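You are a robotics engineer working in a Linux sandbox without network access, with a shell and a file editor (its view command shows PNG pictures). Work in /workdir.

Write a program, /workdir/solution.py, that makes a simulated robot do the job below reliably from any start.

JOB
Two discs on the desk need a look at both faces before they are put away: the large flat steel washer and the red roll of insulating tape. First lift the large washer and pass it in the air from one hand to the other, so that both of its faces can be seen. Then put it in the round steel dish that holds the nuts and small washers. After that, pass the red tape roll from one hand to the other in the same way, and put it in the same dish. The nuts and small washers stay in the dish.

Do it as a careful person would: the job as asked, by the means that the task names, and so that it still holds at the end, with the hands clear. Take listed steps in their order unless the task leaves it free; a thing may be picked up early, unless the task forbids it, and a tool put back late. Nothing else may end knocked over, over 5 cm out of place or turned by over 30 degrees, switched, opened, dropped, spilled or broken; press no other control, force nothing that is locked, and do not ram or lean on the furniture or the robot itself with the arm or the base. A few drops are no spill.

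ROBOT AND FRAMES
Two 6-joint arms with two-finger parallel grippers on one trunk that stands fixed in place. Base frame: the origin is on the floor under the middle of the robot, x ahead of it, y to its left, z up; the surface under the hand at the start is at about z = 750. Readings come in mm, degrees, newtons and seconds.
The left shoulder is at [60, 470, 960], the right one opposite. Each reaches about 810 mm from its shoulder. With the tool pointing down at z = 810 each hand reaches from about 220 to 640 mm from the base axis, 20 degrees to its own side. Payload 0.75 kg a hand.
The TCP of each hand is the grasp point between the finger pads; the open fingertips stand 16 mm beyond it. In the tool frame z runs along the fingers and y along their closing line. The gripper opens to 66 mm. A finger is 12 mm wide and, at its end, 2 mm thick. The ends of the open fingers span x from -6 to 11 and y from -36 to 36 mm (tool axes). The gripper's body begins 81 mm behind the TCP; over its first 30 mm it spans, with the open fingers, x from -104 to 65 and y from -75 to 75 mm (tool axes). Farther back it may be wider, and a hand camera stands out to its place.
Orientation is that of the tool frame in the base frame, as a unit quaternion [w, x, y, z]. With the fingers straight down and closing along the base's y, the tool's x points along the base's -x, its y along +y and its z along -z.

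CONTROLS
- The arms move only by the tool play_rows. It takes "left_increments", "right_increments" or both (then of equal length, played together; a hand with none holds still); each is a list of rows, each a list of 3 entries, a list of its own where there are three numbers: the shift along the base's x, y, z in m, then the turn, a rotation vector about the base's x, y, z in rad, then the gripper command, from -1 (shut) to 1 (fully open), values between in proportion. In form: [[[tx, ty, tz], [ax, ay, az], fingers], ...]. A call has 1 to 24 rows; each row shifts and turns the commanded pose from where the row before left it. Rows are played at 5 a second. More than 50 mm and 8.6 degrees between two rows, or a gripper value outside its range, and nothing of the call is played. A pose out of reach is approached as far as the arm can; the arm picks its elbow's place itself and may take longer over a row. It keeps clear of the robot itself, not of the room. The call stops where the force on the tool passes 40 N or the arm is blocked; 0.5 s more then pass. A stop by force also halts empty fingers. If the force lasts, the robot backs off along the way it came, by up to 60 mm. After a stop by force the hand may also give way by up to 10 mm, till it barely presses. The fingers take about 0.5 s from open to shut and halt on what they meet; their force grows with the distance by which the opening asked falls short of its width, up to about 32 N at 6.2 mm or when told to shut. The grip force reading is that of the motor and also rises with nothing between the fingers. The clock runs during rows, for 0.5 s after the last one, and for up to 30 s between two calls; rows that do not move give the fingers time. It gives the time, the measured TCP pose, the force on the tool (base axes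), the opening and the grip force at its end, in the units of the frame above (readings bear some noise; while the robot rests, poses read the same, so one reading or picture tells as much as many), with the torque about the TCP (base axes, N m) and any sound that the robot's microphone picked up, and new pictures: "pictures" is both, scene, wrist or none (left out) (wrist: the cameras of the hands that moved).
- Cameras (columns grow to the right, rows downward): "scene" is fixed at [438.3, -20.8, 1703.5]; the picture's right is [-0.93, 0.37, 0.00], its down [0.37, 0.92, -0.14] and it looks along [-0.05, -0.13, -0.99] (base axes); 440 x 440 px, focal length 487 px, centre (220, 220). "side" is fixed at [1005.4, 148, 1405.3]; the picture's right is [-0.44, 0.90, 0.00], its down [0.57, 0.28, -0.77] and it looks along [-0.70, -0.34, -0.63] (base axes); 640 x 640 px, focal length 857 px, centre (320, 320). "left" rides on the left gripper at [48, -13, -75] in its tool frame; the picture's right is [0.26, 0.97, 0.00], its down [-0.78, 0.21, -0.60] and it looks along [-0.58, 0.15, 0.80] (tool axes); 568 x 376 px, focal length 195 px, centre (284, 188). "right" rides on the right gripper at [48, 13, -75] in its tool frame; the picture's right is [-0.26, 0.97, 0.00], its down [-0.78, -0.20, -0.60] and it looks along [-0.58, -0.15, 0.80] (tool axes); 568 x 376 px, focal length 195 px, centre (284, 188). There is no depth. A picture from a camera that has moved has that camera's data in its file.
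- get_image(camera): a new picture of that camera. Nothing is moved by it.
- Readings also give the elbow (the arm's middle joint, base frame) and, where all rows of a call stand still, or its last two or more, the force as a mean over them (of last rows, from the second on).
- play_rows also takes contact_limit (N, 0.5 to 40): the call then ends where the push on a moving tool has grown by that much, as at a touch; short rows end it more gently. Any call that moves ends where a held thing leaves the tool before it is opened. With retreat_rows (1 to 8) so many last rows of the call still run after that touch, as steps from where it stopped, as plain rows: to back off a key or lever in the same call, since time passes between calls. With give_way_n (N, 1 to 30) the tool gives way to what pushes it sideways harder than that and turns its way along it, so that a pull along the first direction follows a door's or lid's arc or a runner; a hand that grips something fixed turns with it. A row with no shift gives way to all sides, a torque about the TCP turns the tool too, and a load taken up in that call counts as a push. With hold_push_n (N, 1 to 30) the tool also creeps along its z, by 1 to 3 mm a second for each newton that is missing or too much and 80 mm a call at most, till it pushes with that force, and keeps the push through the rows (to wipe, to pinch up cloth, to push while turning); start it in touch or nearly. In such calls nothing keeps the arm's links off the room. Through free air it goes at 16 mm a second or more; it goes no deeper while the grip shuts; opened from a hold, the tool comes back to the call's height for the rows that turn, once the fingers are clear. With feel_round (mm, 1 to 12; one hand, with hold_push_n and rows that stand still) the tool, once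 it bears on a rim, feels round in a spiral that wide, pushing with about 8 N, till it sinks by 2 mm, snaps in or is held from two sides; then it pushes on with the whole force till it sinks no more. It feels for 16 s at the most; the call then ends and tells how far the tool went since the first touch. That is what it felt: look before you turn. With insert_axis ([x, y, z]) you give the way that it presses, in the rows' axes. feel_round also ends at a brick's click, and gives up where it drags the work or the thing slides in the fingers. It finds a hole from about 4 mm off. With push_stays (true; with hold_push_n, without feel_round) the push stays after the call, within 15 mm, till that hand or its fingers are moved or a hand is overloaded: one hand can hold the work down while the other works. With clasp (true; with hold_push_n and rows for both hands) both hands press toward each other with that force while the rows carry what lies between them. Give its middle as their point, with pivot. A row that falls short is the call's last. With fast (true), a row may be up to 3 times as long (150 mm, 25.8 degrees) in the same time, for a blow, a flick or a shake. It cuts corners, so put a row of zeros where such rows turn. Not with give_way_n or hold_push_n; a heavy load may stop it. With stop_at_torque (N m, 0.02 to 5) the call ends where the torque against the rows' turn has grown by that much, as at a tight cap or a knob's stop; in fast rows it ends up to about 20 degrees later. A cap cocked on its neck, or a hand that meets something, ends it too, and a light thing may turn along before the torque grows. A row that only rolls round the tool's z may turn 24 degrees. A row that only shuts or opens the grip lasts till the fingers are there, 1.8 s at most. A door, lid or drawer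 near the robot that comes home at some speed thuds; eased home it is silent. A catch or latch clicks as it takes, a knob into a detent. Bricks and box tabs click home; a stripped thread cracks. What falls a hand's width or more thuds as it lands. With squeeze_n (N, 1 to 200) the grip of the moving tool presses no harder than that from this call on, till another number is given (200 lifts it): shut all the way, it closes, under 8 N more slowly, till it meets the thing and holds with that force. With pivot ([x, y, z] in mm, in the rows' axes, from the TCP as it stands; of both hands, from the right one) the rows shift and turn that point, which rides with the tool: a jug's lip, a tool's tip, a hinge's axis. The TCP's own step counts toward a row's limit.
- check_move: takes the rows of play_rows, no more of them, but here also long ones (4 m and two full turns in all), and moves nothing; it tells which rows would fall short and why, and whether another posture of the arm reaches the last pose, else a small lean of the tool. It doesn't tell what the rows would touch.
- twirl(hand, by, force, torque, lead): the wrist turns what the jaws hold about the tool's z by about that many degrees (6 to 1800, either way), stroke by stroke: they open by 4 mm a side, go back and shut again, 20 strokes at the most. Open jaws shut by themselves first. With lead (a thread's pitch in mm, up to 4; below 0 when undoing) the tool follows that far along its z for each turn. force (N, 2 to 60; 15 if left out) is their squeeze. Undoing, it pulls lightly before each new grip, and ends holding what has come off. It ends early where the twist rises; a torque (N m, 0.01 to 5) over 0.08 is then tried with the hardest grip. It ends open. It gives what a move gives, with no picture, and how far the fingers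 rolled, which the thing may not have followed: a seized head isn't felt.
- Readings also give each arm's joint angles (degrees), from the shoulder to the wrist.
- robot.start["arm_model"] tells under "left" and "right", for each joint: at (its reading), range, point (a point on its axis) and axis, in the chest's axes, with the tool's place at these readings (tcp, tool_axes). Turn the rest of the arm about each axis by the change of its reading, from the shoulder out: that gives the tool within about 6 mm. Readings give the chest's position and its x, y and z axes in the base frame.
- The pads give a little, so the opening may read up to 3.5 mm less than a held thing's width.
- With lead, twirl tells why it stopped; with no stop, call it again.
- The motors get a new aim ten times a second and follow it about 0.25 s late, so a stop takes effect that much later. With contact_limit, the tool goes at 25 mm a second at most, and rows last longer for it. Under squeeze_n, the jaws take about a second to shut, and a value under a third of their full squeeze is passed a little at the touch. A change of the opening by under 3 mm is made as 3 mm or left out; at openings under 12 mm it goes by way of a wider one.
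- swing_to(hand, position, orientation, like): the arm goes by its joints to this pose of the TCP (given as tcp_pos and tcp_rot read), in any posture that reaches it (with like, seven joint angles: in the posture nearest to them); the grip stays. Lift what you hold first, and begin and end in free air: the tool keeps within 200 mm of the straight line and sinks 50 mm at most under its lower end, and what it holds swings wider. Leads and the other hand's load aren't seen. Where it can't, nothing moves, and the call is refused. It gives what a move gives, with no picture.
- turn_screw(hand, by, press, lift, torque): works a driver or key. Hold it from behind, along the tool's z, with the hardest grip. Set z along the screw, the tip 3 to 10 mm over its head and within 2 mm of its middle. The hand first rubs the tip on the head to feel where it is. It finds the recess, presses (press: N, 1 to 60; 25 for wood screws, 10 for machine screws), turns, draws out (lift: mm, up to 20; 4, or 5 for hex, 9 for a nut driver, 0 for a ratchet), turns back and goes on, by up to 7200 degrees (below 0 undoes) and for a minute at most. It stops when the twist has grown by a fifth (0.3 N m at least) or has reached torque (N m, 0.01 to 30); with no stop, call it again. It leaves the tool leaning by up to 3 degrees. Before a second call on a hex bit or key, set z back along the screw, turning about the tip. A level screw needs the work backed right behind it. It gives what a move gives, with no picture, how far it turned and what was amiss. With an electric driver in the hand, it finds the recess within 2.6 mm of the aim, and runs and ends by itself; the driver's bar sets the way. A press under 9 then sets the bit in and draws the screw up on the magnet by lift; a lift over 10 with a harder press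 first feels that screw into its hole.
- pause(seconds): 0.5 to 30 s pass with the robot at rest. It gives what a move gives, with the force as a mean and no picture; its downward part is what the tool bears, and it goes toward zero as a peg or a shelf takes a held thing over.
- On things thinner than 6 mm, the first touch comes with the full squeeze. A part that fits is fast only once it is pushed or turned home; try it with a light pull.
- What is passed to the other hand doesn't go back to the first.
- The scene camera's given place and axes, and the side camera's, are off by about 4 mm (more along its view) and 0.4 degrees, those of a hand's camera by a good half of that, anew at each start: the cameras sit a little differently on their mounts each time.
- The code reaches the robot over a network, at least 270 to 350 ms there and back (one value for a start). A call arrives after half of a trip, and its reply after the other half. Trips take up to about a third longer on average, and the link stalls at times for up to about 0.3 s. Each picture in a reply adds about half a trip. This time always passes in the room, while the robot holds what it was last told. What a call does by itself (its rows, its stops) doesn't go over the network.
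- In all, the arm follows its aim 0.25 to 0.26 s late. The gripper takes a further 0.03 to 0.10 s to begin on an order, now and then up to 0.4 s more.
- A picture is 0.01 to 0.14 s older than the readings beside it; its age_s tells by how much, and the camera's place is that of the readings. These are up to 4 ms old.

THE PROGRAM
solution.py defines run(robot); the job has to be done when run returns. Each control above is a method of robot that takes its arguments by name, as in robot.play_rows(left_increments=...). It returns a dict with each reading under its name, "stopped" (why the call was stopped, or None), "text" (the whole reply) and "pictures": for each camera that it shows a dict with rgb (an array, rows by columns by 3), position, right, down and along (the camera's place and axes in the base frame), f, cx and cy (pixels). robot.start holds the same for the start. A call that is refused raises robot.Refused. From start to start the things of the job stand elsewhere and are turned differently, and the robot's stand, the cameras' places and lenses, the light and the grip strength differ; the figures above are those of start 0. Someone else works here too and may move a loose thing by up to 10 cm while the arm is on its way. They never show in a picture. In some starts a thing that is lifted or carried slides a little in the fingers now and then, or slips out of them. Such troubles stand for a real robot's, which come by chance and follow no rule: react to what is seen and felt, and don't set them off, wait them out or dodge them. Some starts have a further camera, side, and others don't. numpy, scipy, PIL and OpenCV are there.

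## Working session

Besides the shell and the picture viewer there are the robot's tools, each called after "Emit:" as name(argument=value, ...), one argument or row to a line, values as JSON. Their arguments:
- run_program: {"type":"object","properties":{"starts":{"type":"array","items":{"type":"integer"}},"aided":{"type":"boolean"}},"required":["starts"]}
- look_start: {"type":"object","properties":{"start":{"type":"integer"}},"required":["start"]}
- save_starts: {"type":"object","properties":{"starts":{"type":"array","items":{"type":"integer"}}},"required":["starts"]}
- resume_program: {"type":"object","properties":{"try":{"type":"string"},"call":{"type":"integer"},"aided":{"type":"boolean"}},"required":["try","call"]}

Start 0 reads:
time_s: 0.0
left_tcp_pos: [288.6, 29.8, 1048.6]
left_tcp_rot: [-0.004, 0.001, 1.0, 0.006]
left_force: [-0.4, -0.2, -0.4]
left_wrist_torque: [-0.01, 0.01, -0.01]
left_grip_width: 66.1
left_gripper_force: 0.0
left_joint angles: [62.5, 31.0, 0.0, 47.2, 0.2, 102.7, 62.4]
left_elbow: [155.2, 288.1, 1186.8]
right_tcp_pos: [352.6, -225.8, 1070.3]
right_tcp_rot: [-0.003, 0.0, 1.0, -0.003]
right_force: [0.8, 0.5, 0.4]
right_wrist_torque: [0.0, 0.02, -0.04]
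right_grip_width: 66.1
right_gripper_force: 0.0
right_joint angles: [39.9, 4.7, 0.0, 82.3, -0.1, 93.7, 39.8]
right_elbow: [124.0, -416.0, 1254.2]
chest position: [-0.2, -0.0, 959.9]
chest axes: [[1.0, 0.0, 0.0], [0.0, 1.0, 0.0], [0.0, 0.0, 1.0]]
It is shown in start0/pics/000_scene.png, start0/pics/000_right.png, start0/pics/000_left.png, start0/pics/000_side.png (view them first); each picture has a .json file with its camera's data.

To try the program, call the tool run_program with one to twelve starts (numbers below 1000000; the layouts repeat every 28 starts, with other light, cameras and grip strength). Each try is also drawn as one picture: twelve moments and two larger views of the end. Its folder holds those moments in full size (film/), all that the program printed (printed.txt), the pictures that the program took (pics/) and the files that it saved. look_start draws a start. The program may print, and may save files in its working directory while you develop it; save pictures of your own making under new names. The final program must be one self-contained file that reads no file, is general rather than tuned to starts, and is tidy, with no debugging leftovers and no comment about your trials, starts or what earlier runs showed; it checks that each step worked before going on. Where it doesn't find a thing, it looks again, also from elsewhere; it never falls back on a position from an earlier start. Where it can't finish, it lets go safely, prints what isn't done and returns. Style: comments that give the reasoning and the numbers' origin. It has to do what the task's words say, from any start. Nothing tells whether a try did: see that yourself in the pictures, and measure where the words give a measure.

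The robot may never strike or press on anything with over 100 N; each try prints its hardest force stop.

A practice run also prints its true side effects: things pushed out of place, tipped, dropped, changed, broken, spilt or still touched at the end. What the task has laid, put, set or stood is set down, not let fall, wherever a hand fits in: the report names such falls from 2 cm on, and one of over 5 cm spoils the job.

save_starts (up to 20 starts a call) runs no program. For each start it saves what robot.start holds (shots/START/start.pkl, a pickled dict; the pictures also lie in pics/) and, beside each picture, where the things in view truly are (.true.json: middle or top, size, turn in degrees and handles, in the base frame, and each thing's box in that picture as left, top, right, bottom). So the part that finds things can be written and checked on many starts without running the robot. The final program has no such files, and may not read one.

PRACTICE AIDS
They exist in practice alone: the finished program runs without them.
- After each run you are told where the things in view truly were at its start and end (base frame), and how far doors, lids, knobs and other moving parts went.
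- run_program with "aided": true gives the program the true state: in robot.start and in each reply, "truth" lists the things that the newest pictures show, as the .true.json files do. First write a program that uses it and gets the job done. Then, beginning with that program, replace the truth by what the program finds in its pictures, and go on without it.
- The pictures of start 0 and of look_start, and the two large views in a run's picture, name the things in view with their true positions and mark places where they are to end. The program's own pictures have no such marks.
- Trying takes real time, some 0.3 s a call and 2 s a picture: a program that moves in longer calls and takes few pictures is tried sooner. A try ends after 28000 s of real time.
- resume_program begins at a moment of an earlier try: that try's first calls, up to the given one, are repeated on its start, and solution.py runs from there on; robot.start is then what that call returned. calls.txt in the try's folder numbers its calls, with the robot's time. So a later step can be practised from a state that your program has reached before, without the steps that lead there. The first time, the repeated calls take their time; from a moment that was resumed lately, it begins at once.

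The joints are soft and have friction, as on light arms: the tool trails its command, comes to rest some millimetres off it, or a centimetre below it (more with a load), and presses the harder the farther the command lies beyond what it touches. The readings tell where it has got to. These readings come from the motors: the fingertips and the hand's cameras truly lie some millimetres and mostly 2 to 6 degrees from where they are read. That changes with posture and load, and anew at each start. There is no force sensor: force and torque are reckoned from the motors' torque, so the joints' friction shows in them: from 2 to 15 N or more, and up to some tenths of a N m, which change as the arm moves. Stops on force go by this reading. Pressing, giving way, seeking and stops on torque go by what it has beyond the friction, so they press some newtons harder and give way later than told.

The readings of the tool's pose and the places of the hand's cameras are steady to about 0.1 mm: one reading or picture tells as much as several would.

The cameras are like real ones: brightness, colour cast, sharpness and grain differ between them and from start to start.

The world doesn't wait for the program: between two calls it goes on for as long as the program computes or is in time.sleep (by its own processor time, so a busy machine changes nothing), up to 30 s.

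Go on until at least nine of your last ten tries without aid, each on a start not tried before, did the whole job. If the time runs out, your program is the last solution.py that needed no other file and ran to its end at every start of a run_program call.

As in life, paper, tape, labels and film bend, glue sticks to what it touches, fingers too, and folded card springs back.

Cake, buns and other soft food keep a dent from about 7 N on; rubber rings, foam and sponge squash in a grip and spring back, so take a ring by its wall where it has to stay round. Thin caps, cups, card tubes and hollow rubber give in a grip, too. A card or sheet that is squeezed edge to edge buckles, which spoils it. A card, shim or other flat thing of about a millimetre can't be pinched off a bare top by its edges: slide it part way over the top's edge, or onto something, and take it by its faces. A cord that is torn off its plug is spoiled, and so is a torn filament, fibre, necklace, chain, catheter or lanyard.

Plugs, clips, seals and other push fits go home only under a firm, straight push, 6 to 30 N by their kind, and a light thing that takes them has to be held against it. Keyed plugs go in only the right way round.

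```bash
cd /workdir; ls -laR . | head -50; nproc; free -g; python3 -V; for f in start0/pics/*.json; do echo $f; cat $f; echo; done
```

```text
.:
total 16
drwxr-xr-x  4 agent agent 4096 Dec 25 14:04 .
drwxr-xr-x 22 root  root  4096 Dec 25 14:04 ..
drwxr-xr-x  2 agent agent 4096 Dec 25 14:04 pics
drwxr-xr-x  3 agent agent 4096 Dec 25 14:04 start0

./pics:
total 8
drwxr-xr-x 2 agent agent 4096 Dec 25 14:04 .
drwxr-xr-x 4 agent agent 4096 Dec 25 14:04 ..

./start0:
total 12
drwxr-xr-x 3 agent agent 4096 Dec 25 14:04 .
drwxr-xr-x 4 agent agent 4096 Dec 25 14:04 ..
drwxr-xr-x 2 agent agent 4096 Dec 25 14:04 pics

./start0/pics:
total 1400
drwxr-xr-x 2 agent agent   4096 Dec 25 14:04 .
drwxr-xr-x 3 agent agent   4096 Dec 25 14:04 ..
-rw-r--r-- 1 agent agent    194 Jan  1  1970 000_left.json
-rw-r--r-- 1 agent agent 293597 Jan  1  1970 000_left.png
-rw-r--r-- 1 agent agent    197 Jan  1  1970 000_right.json
-rw-r--r-- 1 agent agent 301801 Jan  1  1970 000_right.png
-rw-r--r-- 1 agent agent    196 Jan  1  1970 000_scene.json
-rw-r--r-- 1 agent agent 273497 Jan  1  1970 000_scene.png
-rw-r--r-- 1 agent agent    197 Jan  1  1970 000_side.json
-rw-r--r-- 1 agent agent 535620 Jan  1  1970 000_side.png
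2
               total        used        free      shared  buff/cache   available
Mem:               3           0           3           0           0           3
Swap:              0           0           0
Python 3.13.15
start0/pics/000_left.json
{"position": [241.6, 16.4, 1124.3], "right": [-0.2543, 0.967, 0.0141], "down": [0.7806, 0.1967, 0.5933], "along": [0.5709, 0.1619, -0.8049], "f": 195.3, "cx": 284.0, "cy": 188.0, "age_s": 0.105}
start0/pics/000_right.json
{"position": [304.8, -213.0, 1144.8], "right": [0.2551, 0.9669, -0.008], "down": [0.7796, -0.2007, 0.5933], "along": [0.5719, -0.1576, -0.8049], "f": 195.3, "cx": 284.0, "cy": 188.0, "age_s": 0.13}
start0/pics/000_scene.json
{"position": [438.3, -20.8, 1703.5], "right": [-0.9295, 0.3689, 0.0], "down": [0.3651, 0.9199, -0.1434], "along": [-0.0529, -0.1333, -0.9897], "f": 486.7, "cx": 220.0, "cy": 220.0, "age_s": 0.123}
start0/pics/000_side.json
{"position": [1005.4, 148.0, 1405.3], "right": [-0.4367, 0.8996, 0.0], "down": [0.5711, 0.2772, -0.7726], "along": [-0.6951, -0.3374, -0.6349], "f": 857.3, "cx": 320.0, "cy": 320.0, "age_s": 0.132}
```

View /workdir/start0/pics/000_scene.png

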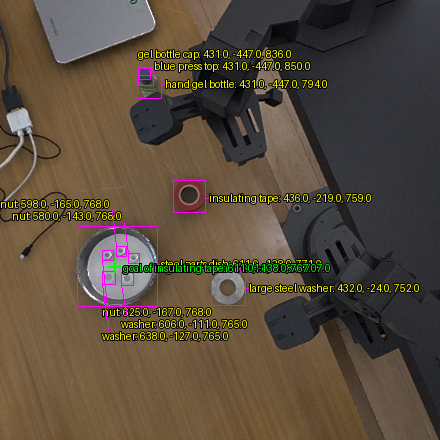

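View /workdir/start0/pics/000_side.png

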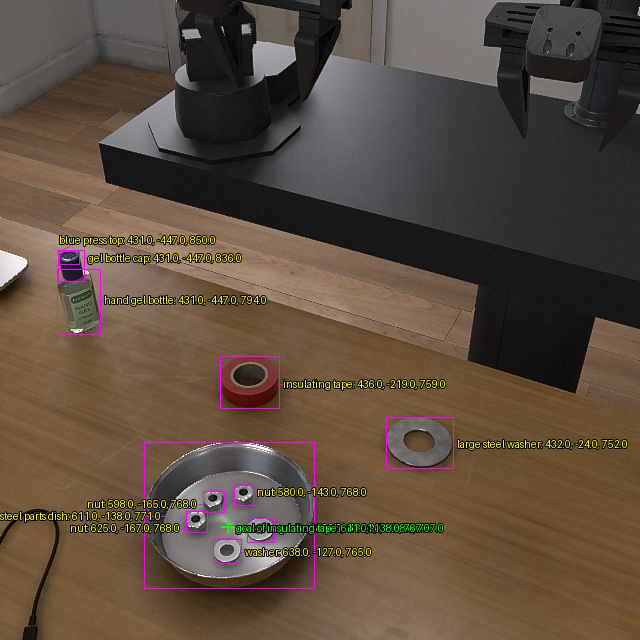

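View /workdir/start0/pics/000_left.png

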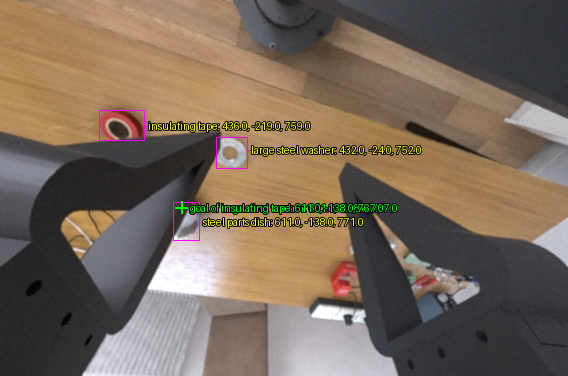

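View /workdir/start0/pics/000_right.png

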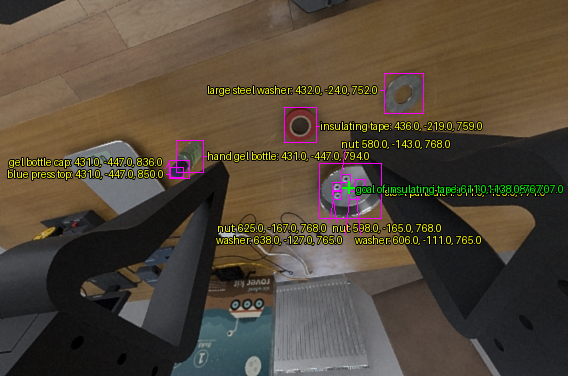

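Emit:
save_starts(
  starts=[0,1,2,3,4,5,6,7,8,9,10,11,12,13,14,15,16,17,18,19],
)

```text
shots/0: start.pkl, pics/000_scene.true.json, pics/000_right.true.json, pics/000_left.true.json, pics/000_side.true.json
shots/1: start.pkl, pics/000_scene.true.json, pics/000_right.true.json, pics/000_left.true.json, pics/000_side.true.json
shots/2: start.pkl, pics/000_scene.true.json, pics/000_right.true.json, pics/000_left.true.json, pics/000_side.true.json
shots/3: start.pkl, pics/000_scene.true.json, pics/000_right.true.json, pics/000_left.true.json, pics/000_side.true.json
shots/4: start.pkl, pics/000_scene.true.json, pics/000_right.true.json, pics/000_left.true.json, pics/000_side.true.json
shots/5: start.pkl, pics/000_scene.true.json, pics/000_right.true.json, pics/000_left.true.json, pics/000_side.true.json
shots/6: start.pkl, pics/000_scene.true.json, pics/000_right.true.json, pics/000_left.true.json, pics/000_side.true.json
shots/7: start.pkl, pics/000_scene.true.json, pics/000_right.true.json, pics/000_left.true.json, pics/000_side.true.json
shots/8: start.pkl, pics/000_scene.true.json, pics/000_right.true.json, pics/000_left.true.json, pics/000_side.true.json
shots/9: start.pkl, pics/000_scene.true.json, pics/000_right.true.json, pics/000_left.true.json, pics/000_side.true.json
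shots/10: start.pkl, pics/000_scene.true.json, pics/000_right.true.json, pics/000_left.true.json, pics/000_side.true.json
shots/11: start.pkl, pics/000_scene.true.json, pics/000_right.true.json, pics/000_left.true.json, pics/000_side.true.json
shots/12: start.pkl, pics/000_scene.true.json, pics/000_right.true.json, pics/000_left.true.json, pics/000_side.true.json
shots/13: start.pkl, pics/000_scene.true.json, pics/000_right.true.json, pics/000_left.true.json, pics/000_side.true.json
shots/14: start.pkl, pics/000_scene.true.json, pics/000_right.true.json, pics/000_left.true.json, pics/000_side.true.json
shots/15: start.pkl, pics/000_scene.true.json, pics/000_right.true.json, pics/000_left.true.json, pics/000_side.true.json
shots/16: start.pkl, pics/000_scene.true.json, pics/000_right.true.json, pics/000_left.true.json, pics/000_side.true.json
shots/17: start.pkl, pics/000_scene.true.json, pics/000_right.true.json, pics/000_left.true.json, pics/000_side.true.json
shots/18: start.pkl, pics/000_scene.true.json, pics/000_right.true.json, pics/000_left.true.json, pics/000_side.true.json
shots/19: start.pkl, pics/000_scene.true.json, pics/000_right.true.json, pics/000_left.true.json, pics/000_side.true.json
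```

```bash
cd /workdir; ls -R shots | head -40; cat shots/0/pics/*scene*.true.json
```

```text
shots:
0
1
10
11
12
13
14
15
16
17
18
19
2
3
4
5
6
7
8
9

shots/0:
pics
start.pkl

shots/0/pics:
000_left.json
000_left.png
000_left.true.json
000_right.json
000_right.png
000_right.true.json
000_scene.json
000_scene.png
000_scene.true.json
000_side.json
000_side.png
000_side.true.json

{"time_s": 0.0, "things": [{"name": "large steel washer", "centre": [432.0, -24.0, 752.0], "size": [67.0, 67.0, 4.0], "yaw": -147.0, "tilt": 0, "foot_top_z": [750.0, 754.0], "box": [211, 270, 245, 305]}, {"name": "steel parts dish", "centre": [611.0, -138.0, 771.0], "size": [150.0, 146.0, 42.0], "yaw": 155.0, "tilt": 0, "foot_top_z": [750.0, 792.0], "box": [77, 226, 157, 306]}, {"name": "insulating tape", "centre": [436.0, -219.0, 759.0], "size": [62.0, 62.0, 19.0], "yaw": 44.0, "tilt": 0, "foot_top_z": [750.0, 769.0], "box": [173, 180, 205, 212]}, {"name": "blue press top", "centre": [431.0, -447.0, 850.0], "handles": [[434.0, -441.0, 852.0]], "moves": "turns", "axis": [-0.9, 0.44, 0.0], "pivot": [431.0, -447.0, 849.0], "now": 0.0, "shut_open": [0.0, 20.0], "box": [139, 68, 150, 79]}, {"name": "gel bottle cap", "centre": [431.0, -447.0, 836.0], "size": [23.0, 23.0, 20.0], "yaw": 154.0, "tilt": 0, "foot_top_z": [826.0, 846.0], "box": [138, 67, 153, 85]}, {"name": "hand gel bottle", "centre": [431.0, -447.0, 794.0], "size": [38.0, 25.0, 89.0], "yaw": 154.0, "tilt": 0, "foot_top_z": [750.0, 839.0], "box": [137, 75, 161, 98]}, {"name": "nut", "centre": [580.0, -143.0, 768.0], "size": [19.0, 16.0, 8.0], "yaw": 155.0, "tilt": 0, "foot_top_z": [764.0, 772.0], "box": [128, 253, 139, 263]}, {"name": "nut", "centre": [598.0, -165.0, 768.0], "size": [19.0, 16.0, 8.0], "yaw": -165.0, "tilt": 0, "foot_top_z":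 [764.0, 772.0], "box": [116, 246, 126, 256]}, {"name": "nut", "centre": [625.0, -167.0, 768.0], "size": [19.0, 16.0, 8.0], "yaw": 165.0, "tilt": 0, "foot_top_z": [764.0, 772.0], "box": [102, 250, 113, 260]}, {"name": "washer", "centre": [606.0, -111.0, 765.0], "size": [24.0, 24.0, 3.0], "yaw": 155.0, "tilt": 0, "foot_top_z": [764.0, 767.0], "box": [121, 272, 133, 285]}, {"name": "washer", "centre": [638.0, -127.0, 765.0], "size": [24.0, 24.0, 3.0], "yaw": 155.0, "tilt": 0, "foot_top_z": [764.0, 767.0], "box": [102, 271, 115, 284]}]}
```

Emit:
save_starts(
  starts=[20,21,22,23,24,25,26,27,28,29,30,31,32,33,34,35,36,37,38,39],
)

```text
shots/20: start.pkl, pics/000_scene.true.json, pics/000_right.true.json, pics/000_left.true.json, pics/000_side.true.json
shots/21: start.pkl, pics/000_scene.true.json, pics/000_right.true.json, pics/000_left.true.json, pics/000_side.true.json
shots/22: start.pkl, pics/000_scene.true.json, pics/000_right.true.json, pics/000_left.true.json, pics/000_side.true.json
shots/23: start.pkl, pics/000_scene.true.json, pics/000_right.true.json, pics/000_left.true.json, pics/000_side.true.json
shots/24: start.pkl, pics/000_scene.true.json, pics/000_right.true.json, pics/000_left.true.json, pics/000_side.true.json
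shots/25: start.pkl, pics/000_scene.true.json, pics/000_right.true.json, pics/000_left.true.json, pics/000_side.true.json
shots/26: start.pkl, pics/000_scene.true.json, pics/000_right.true.json, pics/000_left.true.json, pics/000_side.true.json
shots/27: start.pkl, pics/000_scene.true.json, pics/000_right.true.json, pics/000_left.true.json, pics/000_side.true.json
shots/28: start.pkl, pics/000_scene.true.json, pics/000_right.true.json, pics/000_left.true.json, pics/000_side.true.json
shots/29: start.pkl, pics/000_scene.true.json, pics/000_right.true.json, pics/000_left.true.json, pics/000_side.true.json
shots/30: start.pkl, pics/000_scene.true.json, pics/000_right.true.json, pics/000_left.true.json, pics/000_side.true.json
shots/31: start.pkl, pics/000_scene.true.json, pics/000_right.true.json, pics/000_left.true.json, pics/000_side.true.json
shots/32: start.pkl, pics/000_scene.true.json, pics/000_right.true.json, pics/000_left.true.json, pics/000_side.true.json
shots/33: start.pkl, pics/000_scene.true.json, pics/000_right.true.json, pics/000_left.true.json, pics/000_side.true.json
shots/34: start.pkl, pics/000_scene.true.json, pics/000_right.true.json, pics/000_left.true.json, pics/000_side.true.json
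shots/35: start.pkl, pics/000_scene.true.json, pics/000_right.true.json, pics/000_left.true.json, pics/000_side.true.json
shots/36: start.pkl, pics/000_scene.true.json, pics/000_right.true.json, pics/000_left.true.json, pics/000_side.true.json
shots/37: start.pkl, pics/000_scene.true.json, pics/000_right.true.json, pics/000_left.true.json, pics/000_side.true.json
shots/38: start.pkl, pics/000_scene.true.json, pics/000_right.true.json, pics/000_left.true.json, pics/000_side.true.json
shots/39: start.pkl, pics/000_scene.true.json, pics/000_right.true.json, pics/000_left.true.json, pics/000_side.true.json
```

```bash
cd /workdir; cat > t.py <<'E'
import pickle,json,glob,numpy as np
s=pickle.load(open('shots/0/start.pkl','rb'))
for k,v in s.items():
    if k=='pictures':
        for c,p in v.items(): print(c,{a:(b.shape if a=='rgb' else b) for a,b in p.items()})
    else: print(k,repr(v))
for i in range(40):
    s=pickle.load(open(f'shots/{i}/start.pkl','rb'))
    T={}
    for f in glob.glob(f'shots/{i}/pics/*.true.json'):
        for t in json.load(open(f))['things']:
            T[(t['name'],tuple(t['centre']))]=t
    print(i,list(s['pictures']),s['left_tcp_pos'],s['right_tcp_pos'],s['pictures']['scene']['position'],s['pictures']['scene']['rgb'].shape)
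    print('    ',[(k[0],k[1],t.get('size')) for k,t in T.items() if k[0] not in('nut','washer','blue press top','gel bottle cap')], sum(k[0]=='nut' for k in T),sum(k[0]=='washer' for k in T))
E
python3 t.py
```

```text
stopped None
text 'time_s: 0.0\nleft_tcp_pos: [288.6, 29.8, 1048.6]\nleft_tcp_rot: [-0.004, 0.001, 1.0, 0.006]\nleft_force: [-0.4, -0.2, -0.4]\nleft_wrist_torque: [-0.01, 0.01, -0.01]\nleft_grip_width: 66.1\nleft_gripper_force: 0.0\nleft_joint angles: [62.5, 31.0, 0.0, 47.2, 0.2, 102.7, 62.4]\nleft_elbow: [155.2, 288.1, 1186.8]\nright_tcp_pos: [352.6, -225.8, 1070.3]\nright_tcp_rot: [-0.003, 0.0, 1.0, -0.003]\nright_force: [0.8, 0.5, 0.4]\nright_wrist_torque: [0.0, 0.02, -0.04]\nright_grip_width: 66.1\nright_gripper_force: 0.0\nright_joint angles: [39.9, 4.7, 0.0, 82.3, -0.1, 93.7, 39.8]\nright_elbow: [124.0, -416.0, 1254.2]\nchest position: [-0.2, -0.0, 959.9]\nchest axes: [[1.0, 0.0, 0.0], [0.0, 1.0, 0.0], [0.0, 0.0, 1.0]]'
time_s 0.0
left_tcp_pos [288.6, 29.8, 1048.6]
left_tcp_rot [-0.004, 0.001, 1.0, 0.006]
left_force [-0.4, -0.2, -0.4]
left_wrist_torque [-0.01, 0.01, -0.01]
left_grip_width 66.1
left_gripper_force 0.0
left_joint angles [62.5, 31.0, 0.0, 47.2, 0.2, 102.7, 62.4]
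left_elbow [155.2, 288.1, 1186.8]
right_tcp_pos [352.6, -225.8, 1070.3]
right_tcp_rot [-0.003, 0.0, 1.0, -0.003]
right_force [0.8, 0.5, 0.4]
right_wrist_torque [0.0, 0.02, -0.04]
right_grip_width 66.1
right_gripper_force 0.0
right_joint angles [39.9, 4.7, 0.0, 82.3, -0.1, 93.7, 39.8]
right_elbow [124.0, -416.0, 1254.2]
chest position [-0.2, -0.0, 959.9]
chest axes [[1.0, 0.0, 0.0], [0.0, 1.0, 0.0], [0.0, 0.0, 1.0]]
scene {'position': array([ 438.3,  -20.8, 1703.5]), 'right': array([-0.9295,  0.3689,  0.    ]), 'down': array([ 0.3651,  0.9199, -0.1434]), 'along': array([-0.0529, -0.1333, -0.9897]), 'f': 486.7, 'cx': 220.0, 'cy': 220.0, 'age_s': 0.123, 'rgb': (440, 440, 3)}
right {'position': array([ 304.8, -213. , 1144.8]), 'right': array([ 0.2551,  0.9669, -0.008 ]), 'down': array([ 0.7796, -0.2007,  0.5933]), 'along': array([ 0.5719, -0.1576, -0.8049]), 'f': 195.3, 'cx': 284.0, 'cy': 188.0, 'age_s': 0.13, 'rgb': (376, 568, 3)}
left {'position': array([ 241.6,   16.4, 1124.3]), 'right': array([-0.2543,  0.967 ,  0.0141]), 'down': array([0.7806, 0.1967, 0.5933]), 'along': array([ 0.5709,  0.1619, -0.8049]), 'f': 195.3, 'cx': 284.0, 'cy': 188.0, 'age_s': 0.105, 'rgb': (376, 568, 3)}
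side {'position': array([1005.4,  148. , 1405.3]), 'right': array([-0.4367,  0.8996,  0.    ]), 'down': array([ 0.5711,  0.2772, -0.7726]), 'along': array([-0.6951, -0.3374, -0.6349]), 'f': 857.3, 'cx': 320.0, 'cy': 320.0, 'age_s': 0.132, 'rgb': (640, 640, 3)}
arm_model {'left': {'at': [62.51, 30.96, 0.0, 47.16, 0.16, 102.71, 62.36], 'range': [[-175.0, 175.0], [-104.0, 70.0], [0.0, 0.0], [2.0, 178.0], [-175.0, 175.0], [-105.0, 126.0], [-175.0, 175.0]], 'point': [[60.0, 470.0, -48.0], [60.0, 470.0, 0.0], [60.0, 470.0, 0.0], [154.8, 287.8, 226.6], [245.2, 114.2, 267.8], [290.3, 27.4, 288.3], [289.4, 28.6, 183.6]], 'axis': [[0.0, 0.0, -1.0], [0.8871, 0.4616, 0.0], [0.0, 0.0, 0.0], [0.8871, 0.4616, 0.0], [-0.4517, 0.8681, -0.2058], [0.8873, 0.4611, -0.0028], [0.0092, -0.0116, 0.9999]], 'slides': [False, False, False, False, False, False, False], 'tcp': [288.6, 29.7, 88.6], 'tool_axes': [[-1.0, 0.0023, 0.0084], [0.0024, 0.9999, 0.0116], [-0.0084, 0.0116, -0.9999]]}, 'right': {'at': [39.9, 4.66, 0.0, 82.3, -0.05, 93.66, 39.83], 'range': [[-175.0, 175.0], [-104.0, 70.0], [0.0, 0.0], [2.0, 178.0], [-175.0, 175.0], [-105.0, 126.0], [-175.0, 175.0]], 'point': [[60.0, -470.0, -48.1], [60.0, -470.0, 0.0], [60.0, -470.0, 0.0], [124.2, -416.3, 294.2], [277.5, -288.2, 304.8], [354.1, -224.1, 310.1], [353.3, -224.9, 205.3]], 'axis': [[0.0, 0.0, 1.0], [-0.6415, 0.7671, 0.0], [0.0, 0.0, 0.0], [-0.6415, 0.7671, 0.0], [0.7661, 0.6406, 0.053], [-0.6414, 0.7672, -0.0009], [-0.0077, -0.0076, -0.9999]], 'slides': [False, False, False, False, False, False, False], 'tcp': [352.6, -225.6, 110.3], 'tool_axes': [[-1.0, -0.0004, 0.0069], [-0.0004, 1.0, -0.0076], [-0.0069, -0.0076, -0.9999]]}}
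0 ['scene', 'right', 'left', 'side'] [288.6, 29.8, 1048.6] [352.6, -225.8, 1070.3] [ 438.3  -20.8 1703.5] (440, 440, 3)
     [('large steel washer', (432.0, -24.0, 752.0), [67.0, 67.0, 4.0]), ('steel parts dish', (611.0, -138.0, 771.0), [150.0, 146.0, 42.0]), ('insulating tape', (436.0, -219.0, 759.0), [62.0, 62.0, 19.0]), ('hand gel bottle', (431.0, -447.0, 794.0), [38.0, 25.0, 89.0])] 3 2
1 ['scene', 'right', 'left', 'side'] [341.6, 93.8, 1026.2] [347.6, -232.1, 1087.9] [ 213.5  -78.4 1691.6] (440, 440, 3)
     [('large steel washer', (314.0, 50.0, 752.0), [67.0, 67.0, 4.0]), ('steel parts dish', (454.0, -50.0, 771.0), [150.0, 146.0, 42.0]), ('insulating tape', (378.0, -255.0, 759.0), [62.0, 62.0, 19.0]), ('hand gel bottle', (315.0, -343.0, 794.0), [38.0, 25.0, 89.0]), ('rechargeable battery', (623.0, 329.0, 778.0), [14.0, 14.0, 50.0])] 3 2
2 ['scene', 'right', 'left', 'side'] [379.3, 283.5, 1076.1] [351.7, -33.8, 976.1] [ 119.7  261.1 1667. ] (440, 440, 3)
     [('large steel washer', (281.0, 205.0, 752.0), [67.0, 67.0, 4.0]), ('steel parts dish', (520.0, 166.0, 771.0), [150.0, 146.0, 42.0]), ('insulating tape', (295.0, 16.0, 759.0), [62.0, 62.0, 19.0]), ('hand gel bottle', (381.0, -126.0, 794.0), [38.0, 25.0, 89.0]), ('rechargeable battery', (537.0, 429.0, 778.0), [14.0, 14.0, 50.0]), ('rechargeable battery', (537.0, 465.0, 778.0), [14.0, 14.0, 50.0]), ('rechargeable battery', (573.0, 429.0, 778.0), [14.0, 14.0, 50.0]), ('rechargeable battery', (573.0, 465.0, 778.0), [14.0, 14.0, 50.0]), ('battery rack', (555.0, 465.0, 761.0), [108.0, 70.0, 22.0])] 3 2
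3 ['scene', 'right', 'left', 'side'] [282.6, 65.2, 1064.6] [383.0, -245.1, 1022.5] [ 644.2  -11.5 1662.2] (440, 440, 3)
     [('large steel washer', (342.0, 10.0, 752.0), [67.0, 67.0, 4.0]), ('steel parts dish', (574.0, -69.0, 771.0), [150.0, 146.0, 42.0]), ('insulating tape', (392.0, -185.0, 759.0), [62.0, 62.0, 19.0]), ('hand gel bottle', (369.0, -293.0, 794.0), [38.0, 25.0, 89.0])] 3 2
4 ['scene', 'right', 'left', 'side'] [339.5, 102.2, 1043.8] [397.5, -211.6, 1017.2] [ 716.3  -65.6 1693.2] (440, 440, 3)
     [('large steel washer', (458.0, 43.0, 752.0), [67.0, 67.0, 4.0]), ('steel parts dish', (657.0, -91.0, 771.0), [150.0, 146.0, 42.0]), ('insulating tape', (474.0, -173.0, 759.0), [62.0, 62.0, 19.0]), ('hand gel bottle', (431.0, -387.0, 794.0), [38.0, 25.0, 89.0])] 3 2
5 ['scene', 'right', 'left', 'side'] [319.4, 153.7, 1036.9] [278.6, -80.5, 1063.7] [ 629.6  -68.7 1681.3] (440, 440, 3)
     [('large steel washer', (429.0, 79.0, 752.0), [67.0, 67.0, 4.0]), ('steel parts dish', (603.0, 17.0, 771.0), [150.0, 146.0, 42.0]), ('insulating tape', (346.0, -63.0, 759.0), [62.0, 62.0, 19.0]), ('hand gel bottle', (431.0, -258.0, 794.0), [38.0, 25.0, 89.0]), ('rechargeable battery', (587.0, 379.0, 778.0), [14.0, 14.0, 50.0])] 3 2
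6 ['scene', 'right', 'left', 'side'] [315.6, 161.7, 1099.1] [260.6, -127.2, 1075.7] [ 695.7   11.  1709.7] (440, 440, 3)
     [('large steel washer', (468.0, 169.0, 752.0), [67.0, 67.0, 4.0]), ('steel parts dish', (577.0, -64.0, 771.0), [150.0, 146.0, 42.0]), ('insulating tape', (330.0, -92.0, 759.0), [62.0, 62.0, 19.0]), ('hand gel bottle', (400.0, -343.0, 794.0), [38.0, 25.0, 89.0])] 1 2
7 ['scene', 'right', 'left', 'side'] [343.1, 340.1, 1013.4] [352.3, -29.0, 975.7] [ 642.9  305.8 1634.9] (440, 440, 3)
     [('large steel washer', (422.0, 310.0, 752.0), [67.0, 67.0, 4.0]), ('steel parts dish', (554.0, 108.0, 771.0), [150.0, 146.0, 42.0]), ('insulating tape', (387.0, 75.0, 759.0), [62.0, 62.0, 19.0]), ('hand gel bottle', (381.0, -161.0, 794.0), [38.0, 25.0, 89.0]), ('rechargeable battery', (537.0, 429.0, 778.0), [14.0, 14.0, 50.0]), ('rechargeable battery', (537.0, 465.0, 778.0), [14.0, 14.0, 50.0]), ('rechargeable battery', (573.0, 429.0, 778.0), [14.0, 14.0, 50.0]), ('rechargeable battery', (537.0, 501.0, 778.0), [14.0, 14.0, 50.0]), ('rechargeable battery', (573.0, 465.0, 778.0), [14.0, 14.0, 50.0])] 3 2
8 ['scene', 'right', 'left', 'side'] [330.5, 128.6, 1043.8] [269.0, -108.6, 1083.7] [ 665.4  -61.2 1703.9] (440, 440, 3)
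     [('large steel washer', (409.0, 93.0, 752.0), [67.0, 67.0, 4.0]), ('steel parts dish', (626.0, -42.0, 771.0), [150.0, 146.0, 42.0]), ('insulating tape', (398.0, -92.0, 759.0), [62.0, 62.0, 19.0])] 1 2
9 ['scene', 'right', 'left', 'side'] [339.9, 99.5, 1013.4] [358.5, -216.1, 1069.4] [ 618.  -154.7 1681.8] (440, 440, 3)
     [('large steel washer', (378.0, 43.0, 752.0), [67.0, 67.0, 4.0]), ('steel parts dish', (618.0, -35.0, 771.0), [150.0, 146.0, 42.0]), ('insulating tape', (412.0, -177.0, 759.0), [62.0, 62.0, 19.0]), ('hand gel bottle', (481.0, -289.0, 794.0), [38.0, 25.0, 89.0]), ('rechargeable battery', (637.0, 329.0, 778.0), [14.0, 14.0, 50.0])] 3 2
10 ['scene', 'right', 'left', 'side'] [363.3, 207.8, 1016.9] [346.4, -70.9, 976.3] [ 491.3  -23.9 1711.3] (440, 440, 3)
     [('large steel washer', (523.0, 242.0, 752.0), [67.0, 67.0, 4.0]), ('steel parts dish', (597.0, 36.0, 771.0), [150.0, 146.0, 42.0]), ('insulating tape', (442.0, -21.0, 759.0), [62.0, 62.0, 19.0]), ('hand gel bottle', (431.0, -203.0, 794.0), [38.0, 25.0, 89.0]), ('rechargeable battery', (587.0, 379.0, 778.0), [14.0, 14.0, 50.0]), ('rechargeable battery', (587.0, 415.0, 778.0), [14.0, 14.0, 50.0]), ('rechargeable battery', (623.0, 379.0, 778.0), [14.0, 14.0, 50.0]), ('rechargeable battery', (587.0, 451.0, 778.0), [14.0, 14.0, 50.0]), ('battery rack', (605.0, 415.0, 761.0), [108.0, 70.0, 22.0])] 3 2
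11 ['scene', 'right', 'left', 'side'] [326.7, 136.2, 1014.3] [311.6, -168.7, 1055.9] [ 556.2 -226.4 1678.9] (440, 440, 3)
     [('large steel washer', (447.0, 48.0, 752.0), [67.0, 67.0, 4.0]), ('steel parts dish', (632.0, -62.0, 771.0), [150.0, 146.0, 42.0]), ('insulating tape', (488.0, -101.0, 759.0), [62.0, 62.0, 19.0]), ('hand gel bottle', (431.0, -309.0, 794.0), [38.0, 25.0, 89.0])] 2 2
12 ['scene', 'right', 'left', 'side'] [303.8, 182.1, 1091.2] [334.7, -114.9, 977.8] [-120.   131.3 1978.1] (440, 440, 3)
     [('large steel washer', (279.0, 175.0, 752.0), [67.0, 67.0, 4.0]), ('steel parts dish', (520.0, 29.0, 771.0), [150.0, 146.0, 42.0]), ('insulating tape', (332.0, -35.0, 759.0), [62.0, 62.0, 19.0]), ('hand gel bottle', (336.0, -243.0, 794.0), [38.0, 25.0, 89.0]), ('small usb plug', (728.0, -183.0, 753.0), [11.0, 7.0, 25.0])] 3 2
13 ['scene', 'right', 'left', 'side'] [287.3, 42.9, 1044.4] [306.1, -178.2, 1078.4] [ 614.   204.3 1999.6] (440, 440, 3)
     [('large steel washer', (447.0, 22.0, 752.0), [67.0, 67.0, 4.0]), ('steel parts dish', (618.0, -70.0, 771.0), [150.0, 146.0, 42.0]), ('insulating tape', (445.0, -267.0, 759.0), [62.0, 62.0, 19.0]), ('hand gel bottle', (481.0, -385.0, 794.0), [38.0, 25.0, 89.0])] 1 2
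14 ['scene', 'right', 'left', 'side'] [304.9, 180.5, 1080.8] [337.7, -107.0, 1049.4] [ 563.7  113.7 1693.7] (440, 440, 3)
     [('large steel washer', (481.0, 218.0, 752.0), [67.0, 67.0, 4.0]), ('steel parts dish', (601.0, 58.0, 771.0), [150.0, 146.0, 42.0]), ('insulating tape', (435.0, -80.0, 759.0), [62.0, 62.0, 19.0]), ('hand gel bottle', (503.0, -293.0, 794.0), [38.0, 25.0, 89.0])] 3 2
15 ['scene', 'right', 'left', 'side'] [353.8, -2.5, 974.3] [387.1, -438.7, 1085.9] [ 126.3 -283.6 1677.6] (440, 440, 3)
     [('large steel washer', (402.0, -12.0, 752.0), [67.0, 67.0, 4.0]), ('steel parts dish', (570.0, -156.0, 771.0), [150.0, 146.0, 42.0]), ('insulating tape', (353.0, -325.0, 759.0), [62.0, 62.0, 19.0]), ('hand gel bottle', (431.0, -449.0, 794.0), [38.0, 25.0, 89.0]), ('parts scale', (480.0, -705.0, 759.0), [170.0, 220.0, 18.0])] 3 2
16 ['scene', 'right', 'left', 'side'] [391.8, 147.0, 976.6] [302.8, -184.0, 1096.5] [ 116.9   34.3 1642.3] (440, 440, 3)
     [('large steel washer', (372.0, -6.0, 752.0), [67.0, 67.0, 4.0]), ('steel parts dish', (564.0, -29.0, 771.0), [150.0, 146.0, 42.0]), ('insulating tape', (452.0, -168.0, 759.0), [62.0, 62.0, 19.0]), ('hand gel bottle', (381.0, -312.0, 794.0), [38.0, 25.0, 89.0]), ('battery rack', (555.0, 465.0, 761.0), [108.0, 70.0, 22.0])] 3 2
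17 ['scene', 'right', 'left', 'side'] [388.4, 154.0, 977.5] [325.1, -139.6, 1003.7] [ 542.1   20.3 1717.4] (440, 440, 3)
     [('large steel washer', (447.0, 129.0, 752.0), [67.0, 67.0, 4.0]), ('steel parts dish', (532.0, -50.0, 771.0), [150.0, 146.0, 42.0]), ('insulating tape', (316.0, -128.0, 759.0), [62.0, 62.0, 19.0]), ('hand gel bottle', (381.0, -296.0, 794.0), [38.0, 25.0, 89.0]), ('rechargeable battery', (537.0, 329.0, 778.0), [14.0, 14.0, 50.0]), ('rechargeable battery', (573.0, 329.0, 778.0), [14.0, 14.0, 50.0]), ('rechargeable battery', (537.0, 365.0, 778.0), [14.0, 14.0, 50.0]), ('rechargeable battery', (573.0, 365.0, 778.0), [14.0, 14.0, 50.0]), ('battery rack', (555.0, 365.0, 761.0), [108.0, 70.0, 22.0])] 3 2
18 ['scene', 'right', 'left', 'side'] [334.5, 116.8, 1018.6] [366.2, -202.6, 1031.9] [ 569.4 -209.9 1659.3] (440, 440, 3)
     [('large steel washer', (413.0, 160.0, 752.0), [67.0, 67.0, 4.0]), ('steel parts dish', (560.0, -33.0, 771.0), [150.0, 146.0, 42.0]), ('insulating tape', (404.0, -142.0, 759.0), [62.0, 62.0, 19.0]), ('hand gel bottle', (381.0, -276.0, 794.0), [38.0, 25.0, 89.0]), ('rechargeable battery', (537.0, 329.0, 778.0), [14.0, 14.0, 50.0]), ('rechargeable battery', (573.0, 329.0, 778.0), [14.0, 14.0, 50.0]), ('rechargeable battery', (537.0, 365.0, 778.0), [14.0, 14.0, 50.0]), ('battery rack', (555.0, 365.0, 761.0), [108.0, 70.0, 22.0])] 3 2
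19 ['scene', 'right', 'left', 'side'] [330.7, 127.3, 1033.4] [376.4, -183.0, 1015.6] [ 456.3   94.6 1665.9] (440, 440, 3)
     [('large steel washer', (374.0, 103.0, 752.0), [67.0, 67.0, 4.0]), ('steel parts dish', (536.0, 0.0, 771.0), [150.0, 146.0, 42.0]), ('insulating tape', (466.0, -191.0, 759.0), [62.0, 62.0, 19.0]), ('hand gel bottle', (397.0, -293.0, 794.0), [38.0, 25.0, 89.0])] 3 2
20 ['scene', 'right', 'left', 'side'] [320.5, 151.0, 1027.4] [264.9, -118.2, 1080.2] [ 131.9   80.4 1660.4] (440, 440, 3)
     [('large steel washer', (322.0, 129.0, 752.0), [67.0, 67.0, 4.0]), ('steel parts dish', (520.0, 75.0, 771.0), [150.0, 146.0, 42.0]), ('insulating tape', (482.0, -119.0, 759.0), [62.0, 62.0, 19.0]), ('hand gel bottle', (381.0, -217.0, 794.0), [38.0, 25.0, 89.0]), ('rechargeable battery', (537.0, 329.0, 778.0), [14.0, 14.0, 50.0]), ('rechargeable battery', (537.0, 365.0, 778.0), [14.0, 14.0, 50.0]), ('rechargeable battery', (573.0, 329.0, 778.0), [14.0, 14.0, 50.0]), ('rechargeable battery', (573.0, 365.0, 778.0), [14.0, 14.0, 50.0]), ('battery rack', (555.0, 365.0, 761.0), [108.0, 70.0, 22.0])] 3 2
21 ['scene', 'right', 'left', 'side'] [340.1, 97.5, 977.3] [409.9, -247.1, 1018.3] [ 264.3 -118.1 1688.1] (440, 440, 3)
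     [('large steel washer', (430.0, 10.0, 752.0), [67.0, 67.0, 4.0]), ('steel parts dish', (635.0, -55.0, 771.0), [150.0, 146.0, 42.0]), ('insulating tape', (407.0, -98.0, 759.0), [62.0, 62.0, 19.0]), ('hand gel bottle', (481.0, -268.0, 794.0), [38.0, 25.0, 89.0]), ('rechargeable battery', (637.0, 329.0, 778.0), [14.0, 14.0, 50.0])] 3 2
22 ['scene', 'right', 'left', 'side'] [262.1, 123.9, 1088.7] [389.2, -152.3, 977.2] [ 587.4  194.5 1675.8] (440, 440, 3)
     [('large steel washer', (409.0, 200.0, 752.0), [67.0, 67.0, 4.0]), ('steel parts dish', (620.0, 90.0, 771.0), [150.0, 146.0, 42.0]), ('insulating tape', (431.0, -117.0, 759.0), [62.0, 62.0, 19.0]), ('hand gel bottle', (481.0, -203.0, 794.0), [38.0, 25.0, 89.0])] 3 2
23 ['scene', 'right', 'left', 'side'] [338.1, 105.0, 977.1] [361.8, -210.3, 1056.7] [  62.8  -22.1 1685.9] (440, 440, 3)
     [('large steel washer', (318.0, 100.0, 752.0), [67.0, 67.0, 4.0]), ('steel parts dish', (512.0, -20.0, 771.0), [150.0, 146.0, 42.0]), ('insulating tape', (269.0, -174.0, 759.0), [62.0, 62.0, 19.0]), ('hand gel bottle', (272.0, -343.0, 794.0), [38.0, 25.0, 89.0]), ('rechargeable battery', (537.0, 329.0, 778.0), [14.0, 14.0, 50.0]), ('rechargeable battery', (573.0, 329.0, 778.0), [14.0, 14.0, 50.0]), ('rechargeable battery', (537.0, 365.0, 778.0), [14.0, 14.0, 50.0]), ('battery rack', (555.0, 365.0, 761.0), [108.0, 70.0, 22.0]), ('rechargeable battery', (573.0, 365.0, 778.0), [14.0, 14.0, 50.0])] 3 2
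24 ['scene', 'right', 'left', 'side'] [418.7, 413.0, 1034.9] [353.6, -5.0, 975.5] [ 224.4  242.5 1733.6] (440, 440, 3)
     [('large steel washer', (380.0, 312.0, 752.0), [67.0, 67.0, 4.0]), ('steel parts dish', (570.0, 108.0, 771.0), [150.0, 146.0, 42.0]), ('insulating tape', (334.0, 47.0, 759.0), [62.0, 62.0, 19.0]), ('hand gel bottle', (431.0, -184.0, 794.0), [38.0, 25.0, 89.0]), ('rechargeable battery', (587.0, 401.0, 778.0), [14.0, 14.0, 50.0]), ('rechargeable battery', (587.0, 365.0, 778.0), [14.0, 14.0, 50.0]), ('rechargeable battery', (587.0, 329.0, 778.0), [14.0, 14.0, 50.0]), ('rechargeable battery', (623.0, 401.0, 778.0), [14.0, 14.0, 50.0]), ('rechargeable battery', (623.0, 365.0, 778.0), [14.0, 14.0, 50.0]), ('battery rack', (605.0, 365.0, 761.0), [108.0, 70.0, 22.0]), ('rechargeable battery', (623.0, 329.0, 778.0), [14.0, 14.0, 50.0])] 1 2
25 ['scene', 'right', 'left', 'side'] [363.7, 206.9, 1045.8] [271.7, -101.2, 1072.4] [ 652.2  100.1 1673. ] (440, 440, 3)
     [('large steel washer', (408.0, 175.0, 752.0), [67.0, 67.0, 4.0]), ('steel parts dish', (586.0, 58.0, 771.0), [150.0, 146.0, 42.0]), ('insulating tape', (392.0, -42.0, 759.0), [62.0, 62.0, 19.0]), ('hand gel bottle', (381.0, -213.0, 794.0), [38.0, 25.0, 89.0]), ('rechargeable battery', (537.0, 379.0, 778.0), [14.0, 14.0, 50.0]), ('rechargeable battery', (537.0, 415.0, 778.0), [14.0, 14.0, 50.0]), ('rechargeable battery', (573.0, 379.0, 778.0), [14.0, 14.0, 50.0]), ('rechargeable battery', (573.0, 415.0, 778.0), [14.0, 14.0, 50.0]), ('battery rack', (555.0, 415.0, 761.0), [108.0, 70.0, 22.0]), ('rechargeable battery', (537.0, 451.0, 778.0), [14.0, 14.0, 50.0])] 2 2
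26 ['scene', 'right', 'left', 'side'] [335.6, 112.4, 977.5] [331.0, -126.7, 1033.7] [ 504.6 -190.2 1690.4] (440, 440, 3)
     [('large steel washer', (267.0, 82.0, 752.0), [67.0, 67.0, 4.0]), ('steel parts dish', (527.0, 26.0, 771.0), [150.0, 146.0, 42.0]), ('insulating tape', (359.0, -142.0, 759.0), [62.0, 62.0, 19.0]), ('hand gel bottle', (331.0, -226.0, 794.0), [38.0, 25.0, 89.0]), ('rechargeable battery', (487.0, 379.0, 778.0), [14.0, 14.0, 50.0]), ('rechargeable battery', (523.0, 379.0, 778.0), [14.0, 14.0, 50.0]), ('rechargeable battery', (487.0, 415.0, 778.0), [14.0, 14.0, 50.0]), ('battery rack', (505.0, 415.0, 761.0), [108.0, 70.0, 22.0]), ('rechargeable battery', (487.0, 451.0, 778.0), [14.0, 14.0, 50.0])] 3 2
27 ['scene', 'right', 'left', 'side'] [308.4, 174.6, 1059.2] [338.1, -102.3, 978.0] [ 576.2   52.9 1673.2] (440, 440, 3)
     [('large steel washer', (359.0, 193.0, 752.0), [67.0, 67.0, 4.0]), ('steel parts dish', (565.0, 70.0, 771.0), [150.0, 146.0, 42.0]), ('insulating tape', (379.0, -74.0, 759.0), [62.0, 62.0, 19.0]), ('hand gel bottle', (380.0, -293.0, 794.0), [38.0, 25.0, 89.0])] 3 2
28 ['scene', 'right', 'left', 'side'] [351.3, 39.8, 976.0] [291.7, -201.8, 1109.4] [ 476.4  -23.4 1705.4] (440, 440, 3)
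     [('large steel washer', (432.0, -24.0, 752.0), [67.0, 67.0, 4.0]), ('steel parts dish', (611.0, -138.0, 771.0), [150.0, 146.0, 42.0]), ('insulating tape', (436.0, -219.0, 759.0), [62.0, 62.0, 19.0]), ('hand gel bottle', (431.0, -447.0, 794.0), [38.0, 25.0, 89.0])] 3 2
29 ['scene', 'right', 'left', 'side'] [349.6, 55.0, 976.6] [339.9, -243.4, 1030.1] [ 7.7400e+01 -2.0000e-01  1.6573e+03] (440, 440, 3)
     [('large steel washer', (314.0, 50.0, 752.0), [67.0, 67.0, 4.0]), ('steel parts dish', (454.0, -50.0, 771.0), [150.0, 146.0, 42.0]), ('insulating tape', (378.0, -255.0, 759.0), [62.0, 62.0, 19.0]), ('hand gel bottle', (315.0, -343.0, 794.0), [38.0, 25.0, 89.0])] 3 2
30 ['scene', 'right', 'left', 'side'] [341.6, 326.2, 1061.2] [287.7, -35.3, 1046.6] [ 395.3  179.9 1715.3] (440, 440, 3)
     [('large steel washer', (281.0, 205.0, 752.0), [67.0, 67.0, 4.0]), ('steel parts dish', (520.0, 166.0, 771.0), [150.0, 146.0, 42.0]), ('insulating tape', (295.0, 16.0, 759.0), [62.0, 62.0, 19.0]), ('hand gel bottle', (381.0, -126.0, 794.0), [38.0, 25.0, 89.0]), ('rechargeable battery', (537.0, 429.0, 778.0), [14.0, 14.0, 50.0]), ('rechargeable battery', (537.0, 465.0, 778.0), [14.0, 14.0, 50.0]), ('rechargeable battery', (573.0, 429.0, 778.0), [14.0, 14.0, 50.0]), ('rechargeable battery', (537.0, 501.0, 778.0), [14.0, 14.0, 50.0]), ('rechargeable battery', (573.0, 465.0, 778.0), [14.0, 14.0, 50.0]), ('battery rack', (555.0, 465.0, 761.0), [108.0, 70.0, 22.0])] 2 2
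31 ['scene', 'right', 'left', 'side'] [344.6, 80.6, 996.7] [302.1, -185.6, 1105.7] [ 565.4 -207.6 2043.5] (440, 440, 3)
     [('large steel washer', (342.0, 10.0, 752.0), [67.0, 67.0, 4.0]), ('steel parts dish', (574.0, -69.0, 771.0), [150.0, 146.0, 42.0]), ('insulating tape', (392.0, -185.0, 759.0), [62.0, 62.0, 19.0]), ('hand gel bottle', (369.0, -293.0, 794.0), [38.0, 25.0, 89.0])] 3 2
32 ['scene', 'right', 'left', 'side'] [340.7, 95.7, 977.5] [309.1, -172.9, 1089.2] [ 399.   -55.9 1721.6] (440, 440, 3)
     [('large steel washer', (458.0, 43.0, 752.0), [67.0, 67.0, 4.0]), ('steel parts dish', (657.0, -91.0, 771.0), [150.0, 146.0, 42.0]), ('insulating tape', (474.0, -173.0, 759.0), [62.0, 62.0, 19.0]), ('hand gel bottle', (431.0, -387.0, 794.0), [38.0, 25.0, 89.0]), ('rechargeable battery', (587.0, 379.0, 778.0), [14.0, 14.0, 50.0]), ('rechargeable battery', (623.0, 379.0, 778.0), [14.0, 14.0, 50.0]), ('rechargeable battery', (587.0, 415.0, 778.0), [14.0, 14.0, 50.0])] 3 2
33 ['scene', 'right', 'left', 'side'] [385.9, 160.4, 977.0] [334.9, -114.6, 1024.6] [ 652.8 -153.8 1657.7] (440, 440, 3)
     [('large steel washer', (429.0, 79.0, 752.0), [67.0, 67.0, 4.0]), ('steel parts dish', (603.0, 17.0, 771.0), [150.0, 146.0, 42.0]), ('insulating tape', (346.0, -63.0, 759.0), [62.0, 62.0, 19.0]), ('hand gel bottle', (431.0, -258.0, 794.0), [38.0, 25.0, 89.0]), ('rechargeable battery', (587.0, 379.0, 778.0), [14.0, 14.0, 50.0]), ('rechargeable battery', (623.0, 379.0, 778.0), [14.0, 14.0, 50.0]), ('rechargeable battery', (587.0, 415.0, 778.0), [14.0, 14.0, 50.0]), ('battery rack', (605.0, 415.0, 761.0), [108.0, 70.0, 22.0]), ('rechargeable battery', (623.0, 415.0, 778.0), [14.0, 14.0, 50.0])] 3 2
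34 ['scene', 'right', 'left', 'side'] [368.8, 198.1, 1044.4] [325.5, -137.9, 1027.2] [ 459.    76.1 1766.2] (440, 440, 3)
     [('large steel washer', (468.0, 169.0, 752.0), [67.0, 67.0, 4.0]), ('steel parts dish', (577.0, -64.0, 771.0), [150.0, 146.0, 42.0]), ('insulating tape', (330.0, -92.0, 759.0), [62.0, 62.0, 19.0]), ('hand gel bottle', (400.0, -343.0, 794.0), [38.0, 25.0, 89.0]), ('rechargeable battery', (587.0, 329.0, 778.0), [14.0, 14.0, 50.0]), ('rechargeable battery', (587.0, 365.0, 778.0), [14.0, 14.0, 50.0]), ('rechargeable battery', (623.0, 329.0, 778.0), [14.0, 14.0, 50.0]), ('rechargeable battery', (587.0, 401.0, 778.0), [14.0, 14.0, 50.0]), ('rechargeable battery', (623.0, 365.0, 778.0), [14.0, 14.0, 50.0])] 3 2
35 ['scene', 'right', 'left', 'side'] [421.4, 422.0, 1023.3] [288.4, -29.9, 1052.7] [ 282.   283.4 1699.4] (440, 440, 3)
     [('large steel washer', (422.0, 310.0, 752.0), [67.0, 67.0, 4.0]), ('steel parts dish', (554.0, 108.0, 771.0), [150.0, 146.0, 42.0]), ('insulating tape', (387.0, 75.0, 759.0), [62.0, 62.0, 19.0]), ('rechargeable battery', (537.0, 429.0, 778.0), [14.0, 14.0, 50.0]), ('rechargeable battery', (537.0, 465.0, 778.0), [14.0, 14.0, 50.0]), ('rechargeable battery', (537.0, 501.0, 778.0), [14.0, 14.0, 50.0]), ('rechargeable battery', (573.0, 429.0, 778.0), [14.0, 14.0, 50.0]), ('rechargeable battery', (573.0, 465.0, 778.0), [14.0, 14.0, 50.0]), ('battery rack', (555.0, 465.0, 761.0), [108.0, 70.0, 22.0]), ('rechargeable battery', (573.0, 501.0, 778.0), [14.0, 14.0, 50.0]), ('hand gel bottle', (381.0, -161.0, 794.0), [38.0, 25.0, 89.0]), ('test button', (660.0, 435.0, 786.0), None), ('battery tester lid', (711.0, 435.0, 806.0), None), ('circuit board', (555.0, 645.0, 757.0), [100.0, 70.0, 15.0])] 0 0
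36 ['scene', 'right', 'left', 'side'] [325.8, 138.9, 1003.6] [332.6, -122.9, 1014.8] [ 478.9  -88.4 1735. ] (440, 440, 3)
     [('large steel washer', (409.0, 93.0, 752.0), [67.0, 67.0, 4.0]), ('steel parts dish', (626.0, -42.0, 771.0), [150.0, 146.0, 42.0]), ('insulating tape', (398.0, -92.0, 759.0), [62.0, 62.0, 19.0]), ('hand gel bottle', (481.0, -375.0, 794.0), [38.0, 25.0, 89.0])] 3 2
37 ['scene', 'right', 'left', 'side'] [345.3, 78.4, 1036.1] [356.3, -218.8, 1027.9] [ 724.2  -62.3 1651.2] (440, 440, 3)
     [('large steel washer', (378.0, 43.0, 752.0), [67.0, 67.0, 4.0]), ('steel parts dish', (618.0, -35.0, 771.0), [150.0, 146.0, 42.0]), ('insulating tape', (412.0, -177.0, 759.0), [62.0, 62.0, 19.0]), ('hand gel bottle', (481.0, -289.0, 794.0), [38.0, 25.0, 89.0])] 3 2
38 ['scene', 'right', 'left', 'side'] [357.4, 217.9, 1038.8] [335.8, -110.7, 977.7] [ 570.3   13.8 1700.4] (440, 440, 3)
     [('large steel washer', (523.0, 242.0, 752.0), [67.0, 67.0, 4.0]), ('steel parts dish', (597.0, 36.0, 771.0), [150.0, 146.0, 42.0]), ('insulating tape', (442.0, -21.0, 759.0), [62.0, 62.0, 19.0]), ('hand gel bottle', (431.0, -203.0, 794.0), [38.0, 25.0, 89.0]), ('rechargeable battery', (587.0, 379.0, 778.0), [14.0, 14.0, 50.0]), ('rechargeable battery', (587.0, 415.0, 778.0), [14.0, 14.0, 50.0]), ('rechargeable battery', (623.0, 379.0, 778.0), [14.0, 14.0, 50.0]), ('battery rack', (605.0, 415.0, 761.0), [108.0, 70.0, 22.0]), ('rechargeable battery', (623.0, 415.0, 778.0), [14.0, 14.0, 50.0])] 3 2
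39 ['scene', 'right', 'left', 'side'] [335.4, 112.8, 1034.4] [264.1, -119.9, 1078.2] [ 753.   -84.8 1652.1] (440, 440, 3)
     [('large steel washer', (447.0, 48.0, 752.0), [67.0, 67.0, 4.0]), ('steel parts dish', (632.0, -62.0, 771.0), [150.0, 146.0, 42.0]), ('insulating tape', (488.0, -101.0, 759.0), [62.0, 62.0, 19.0]), ('hand gel bottle', (431.0, -309.0, 794.0), [38.0, 25.0, 89.0])] 1 2
```

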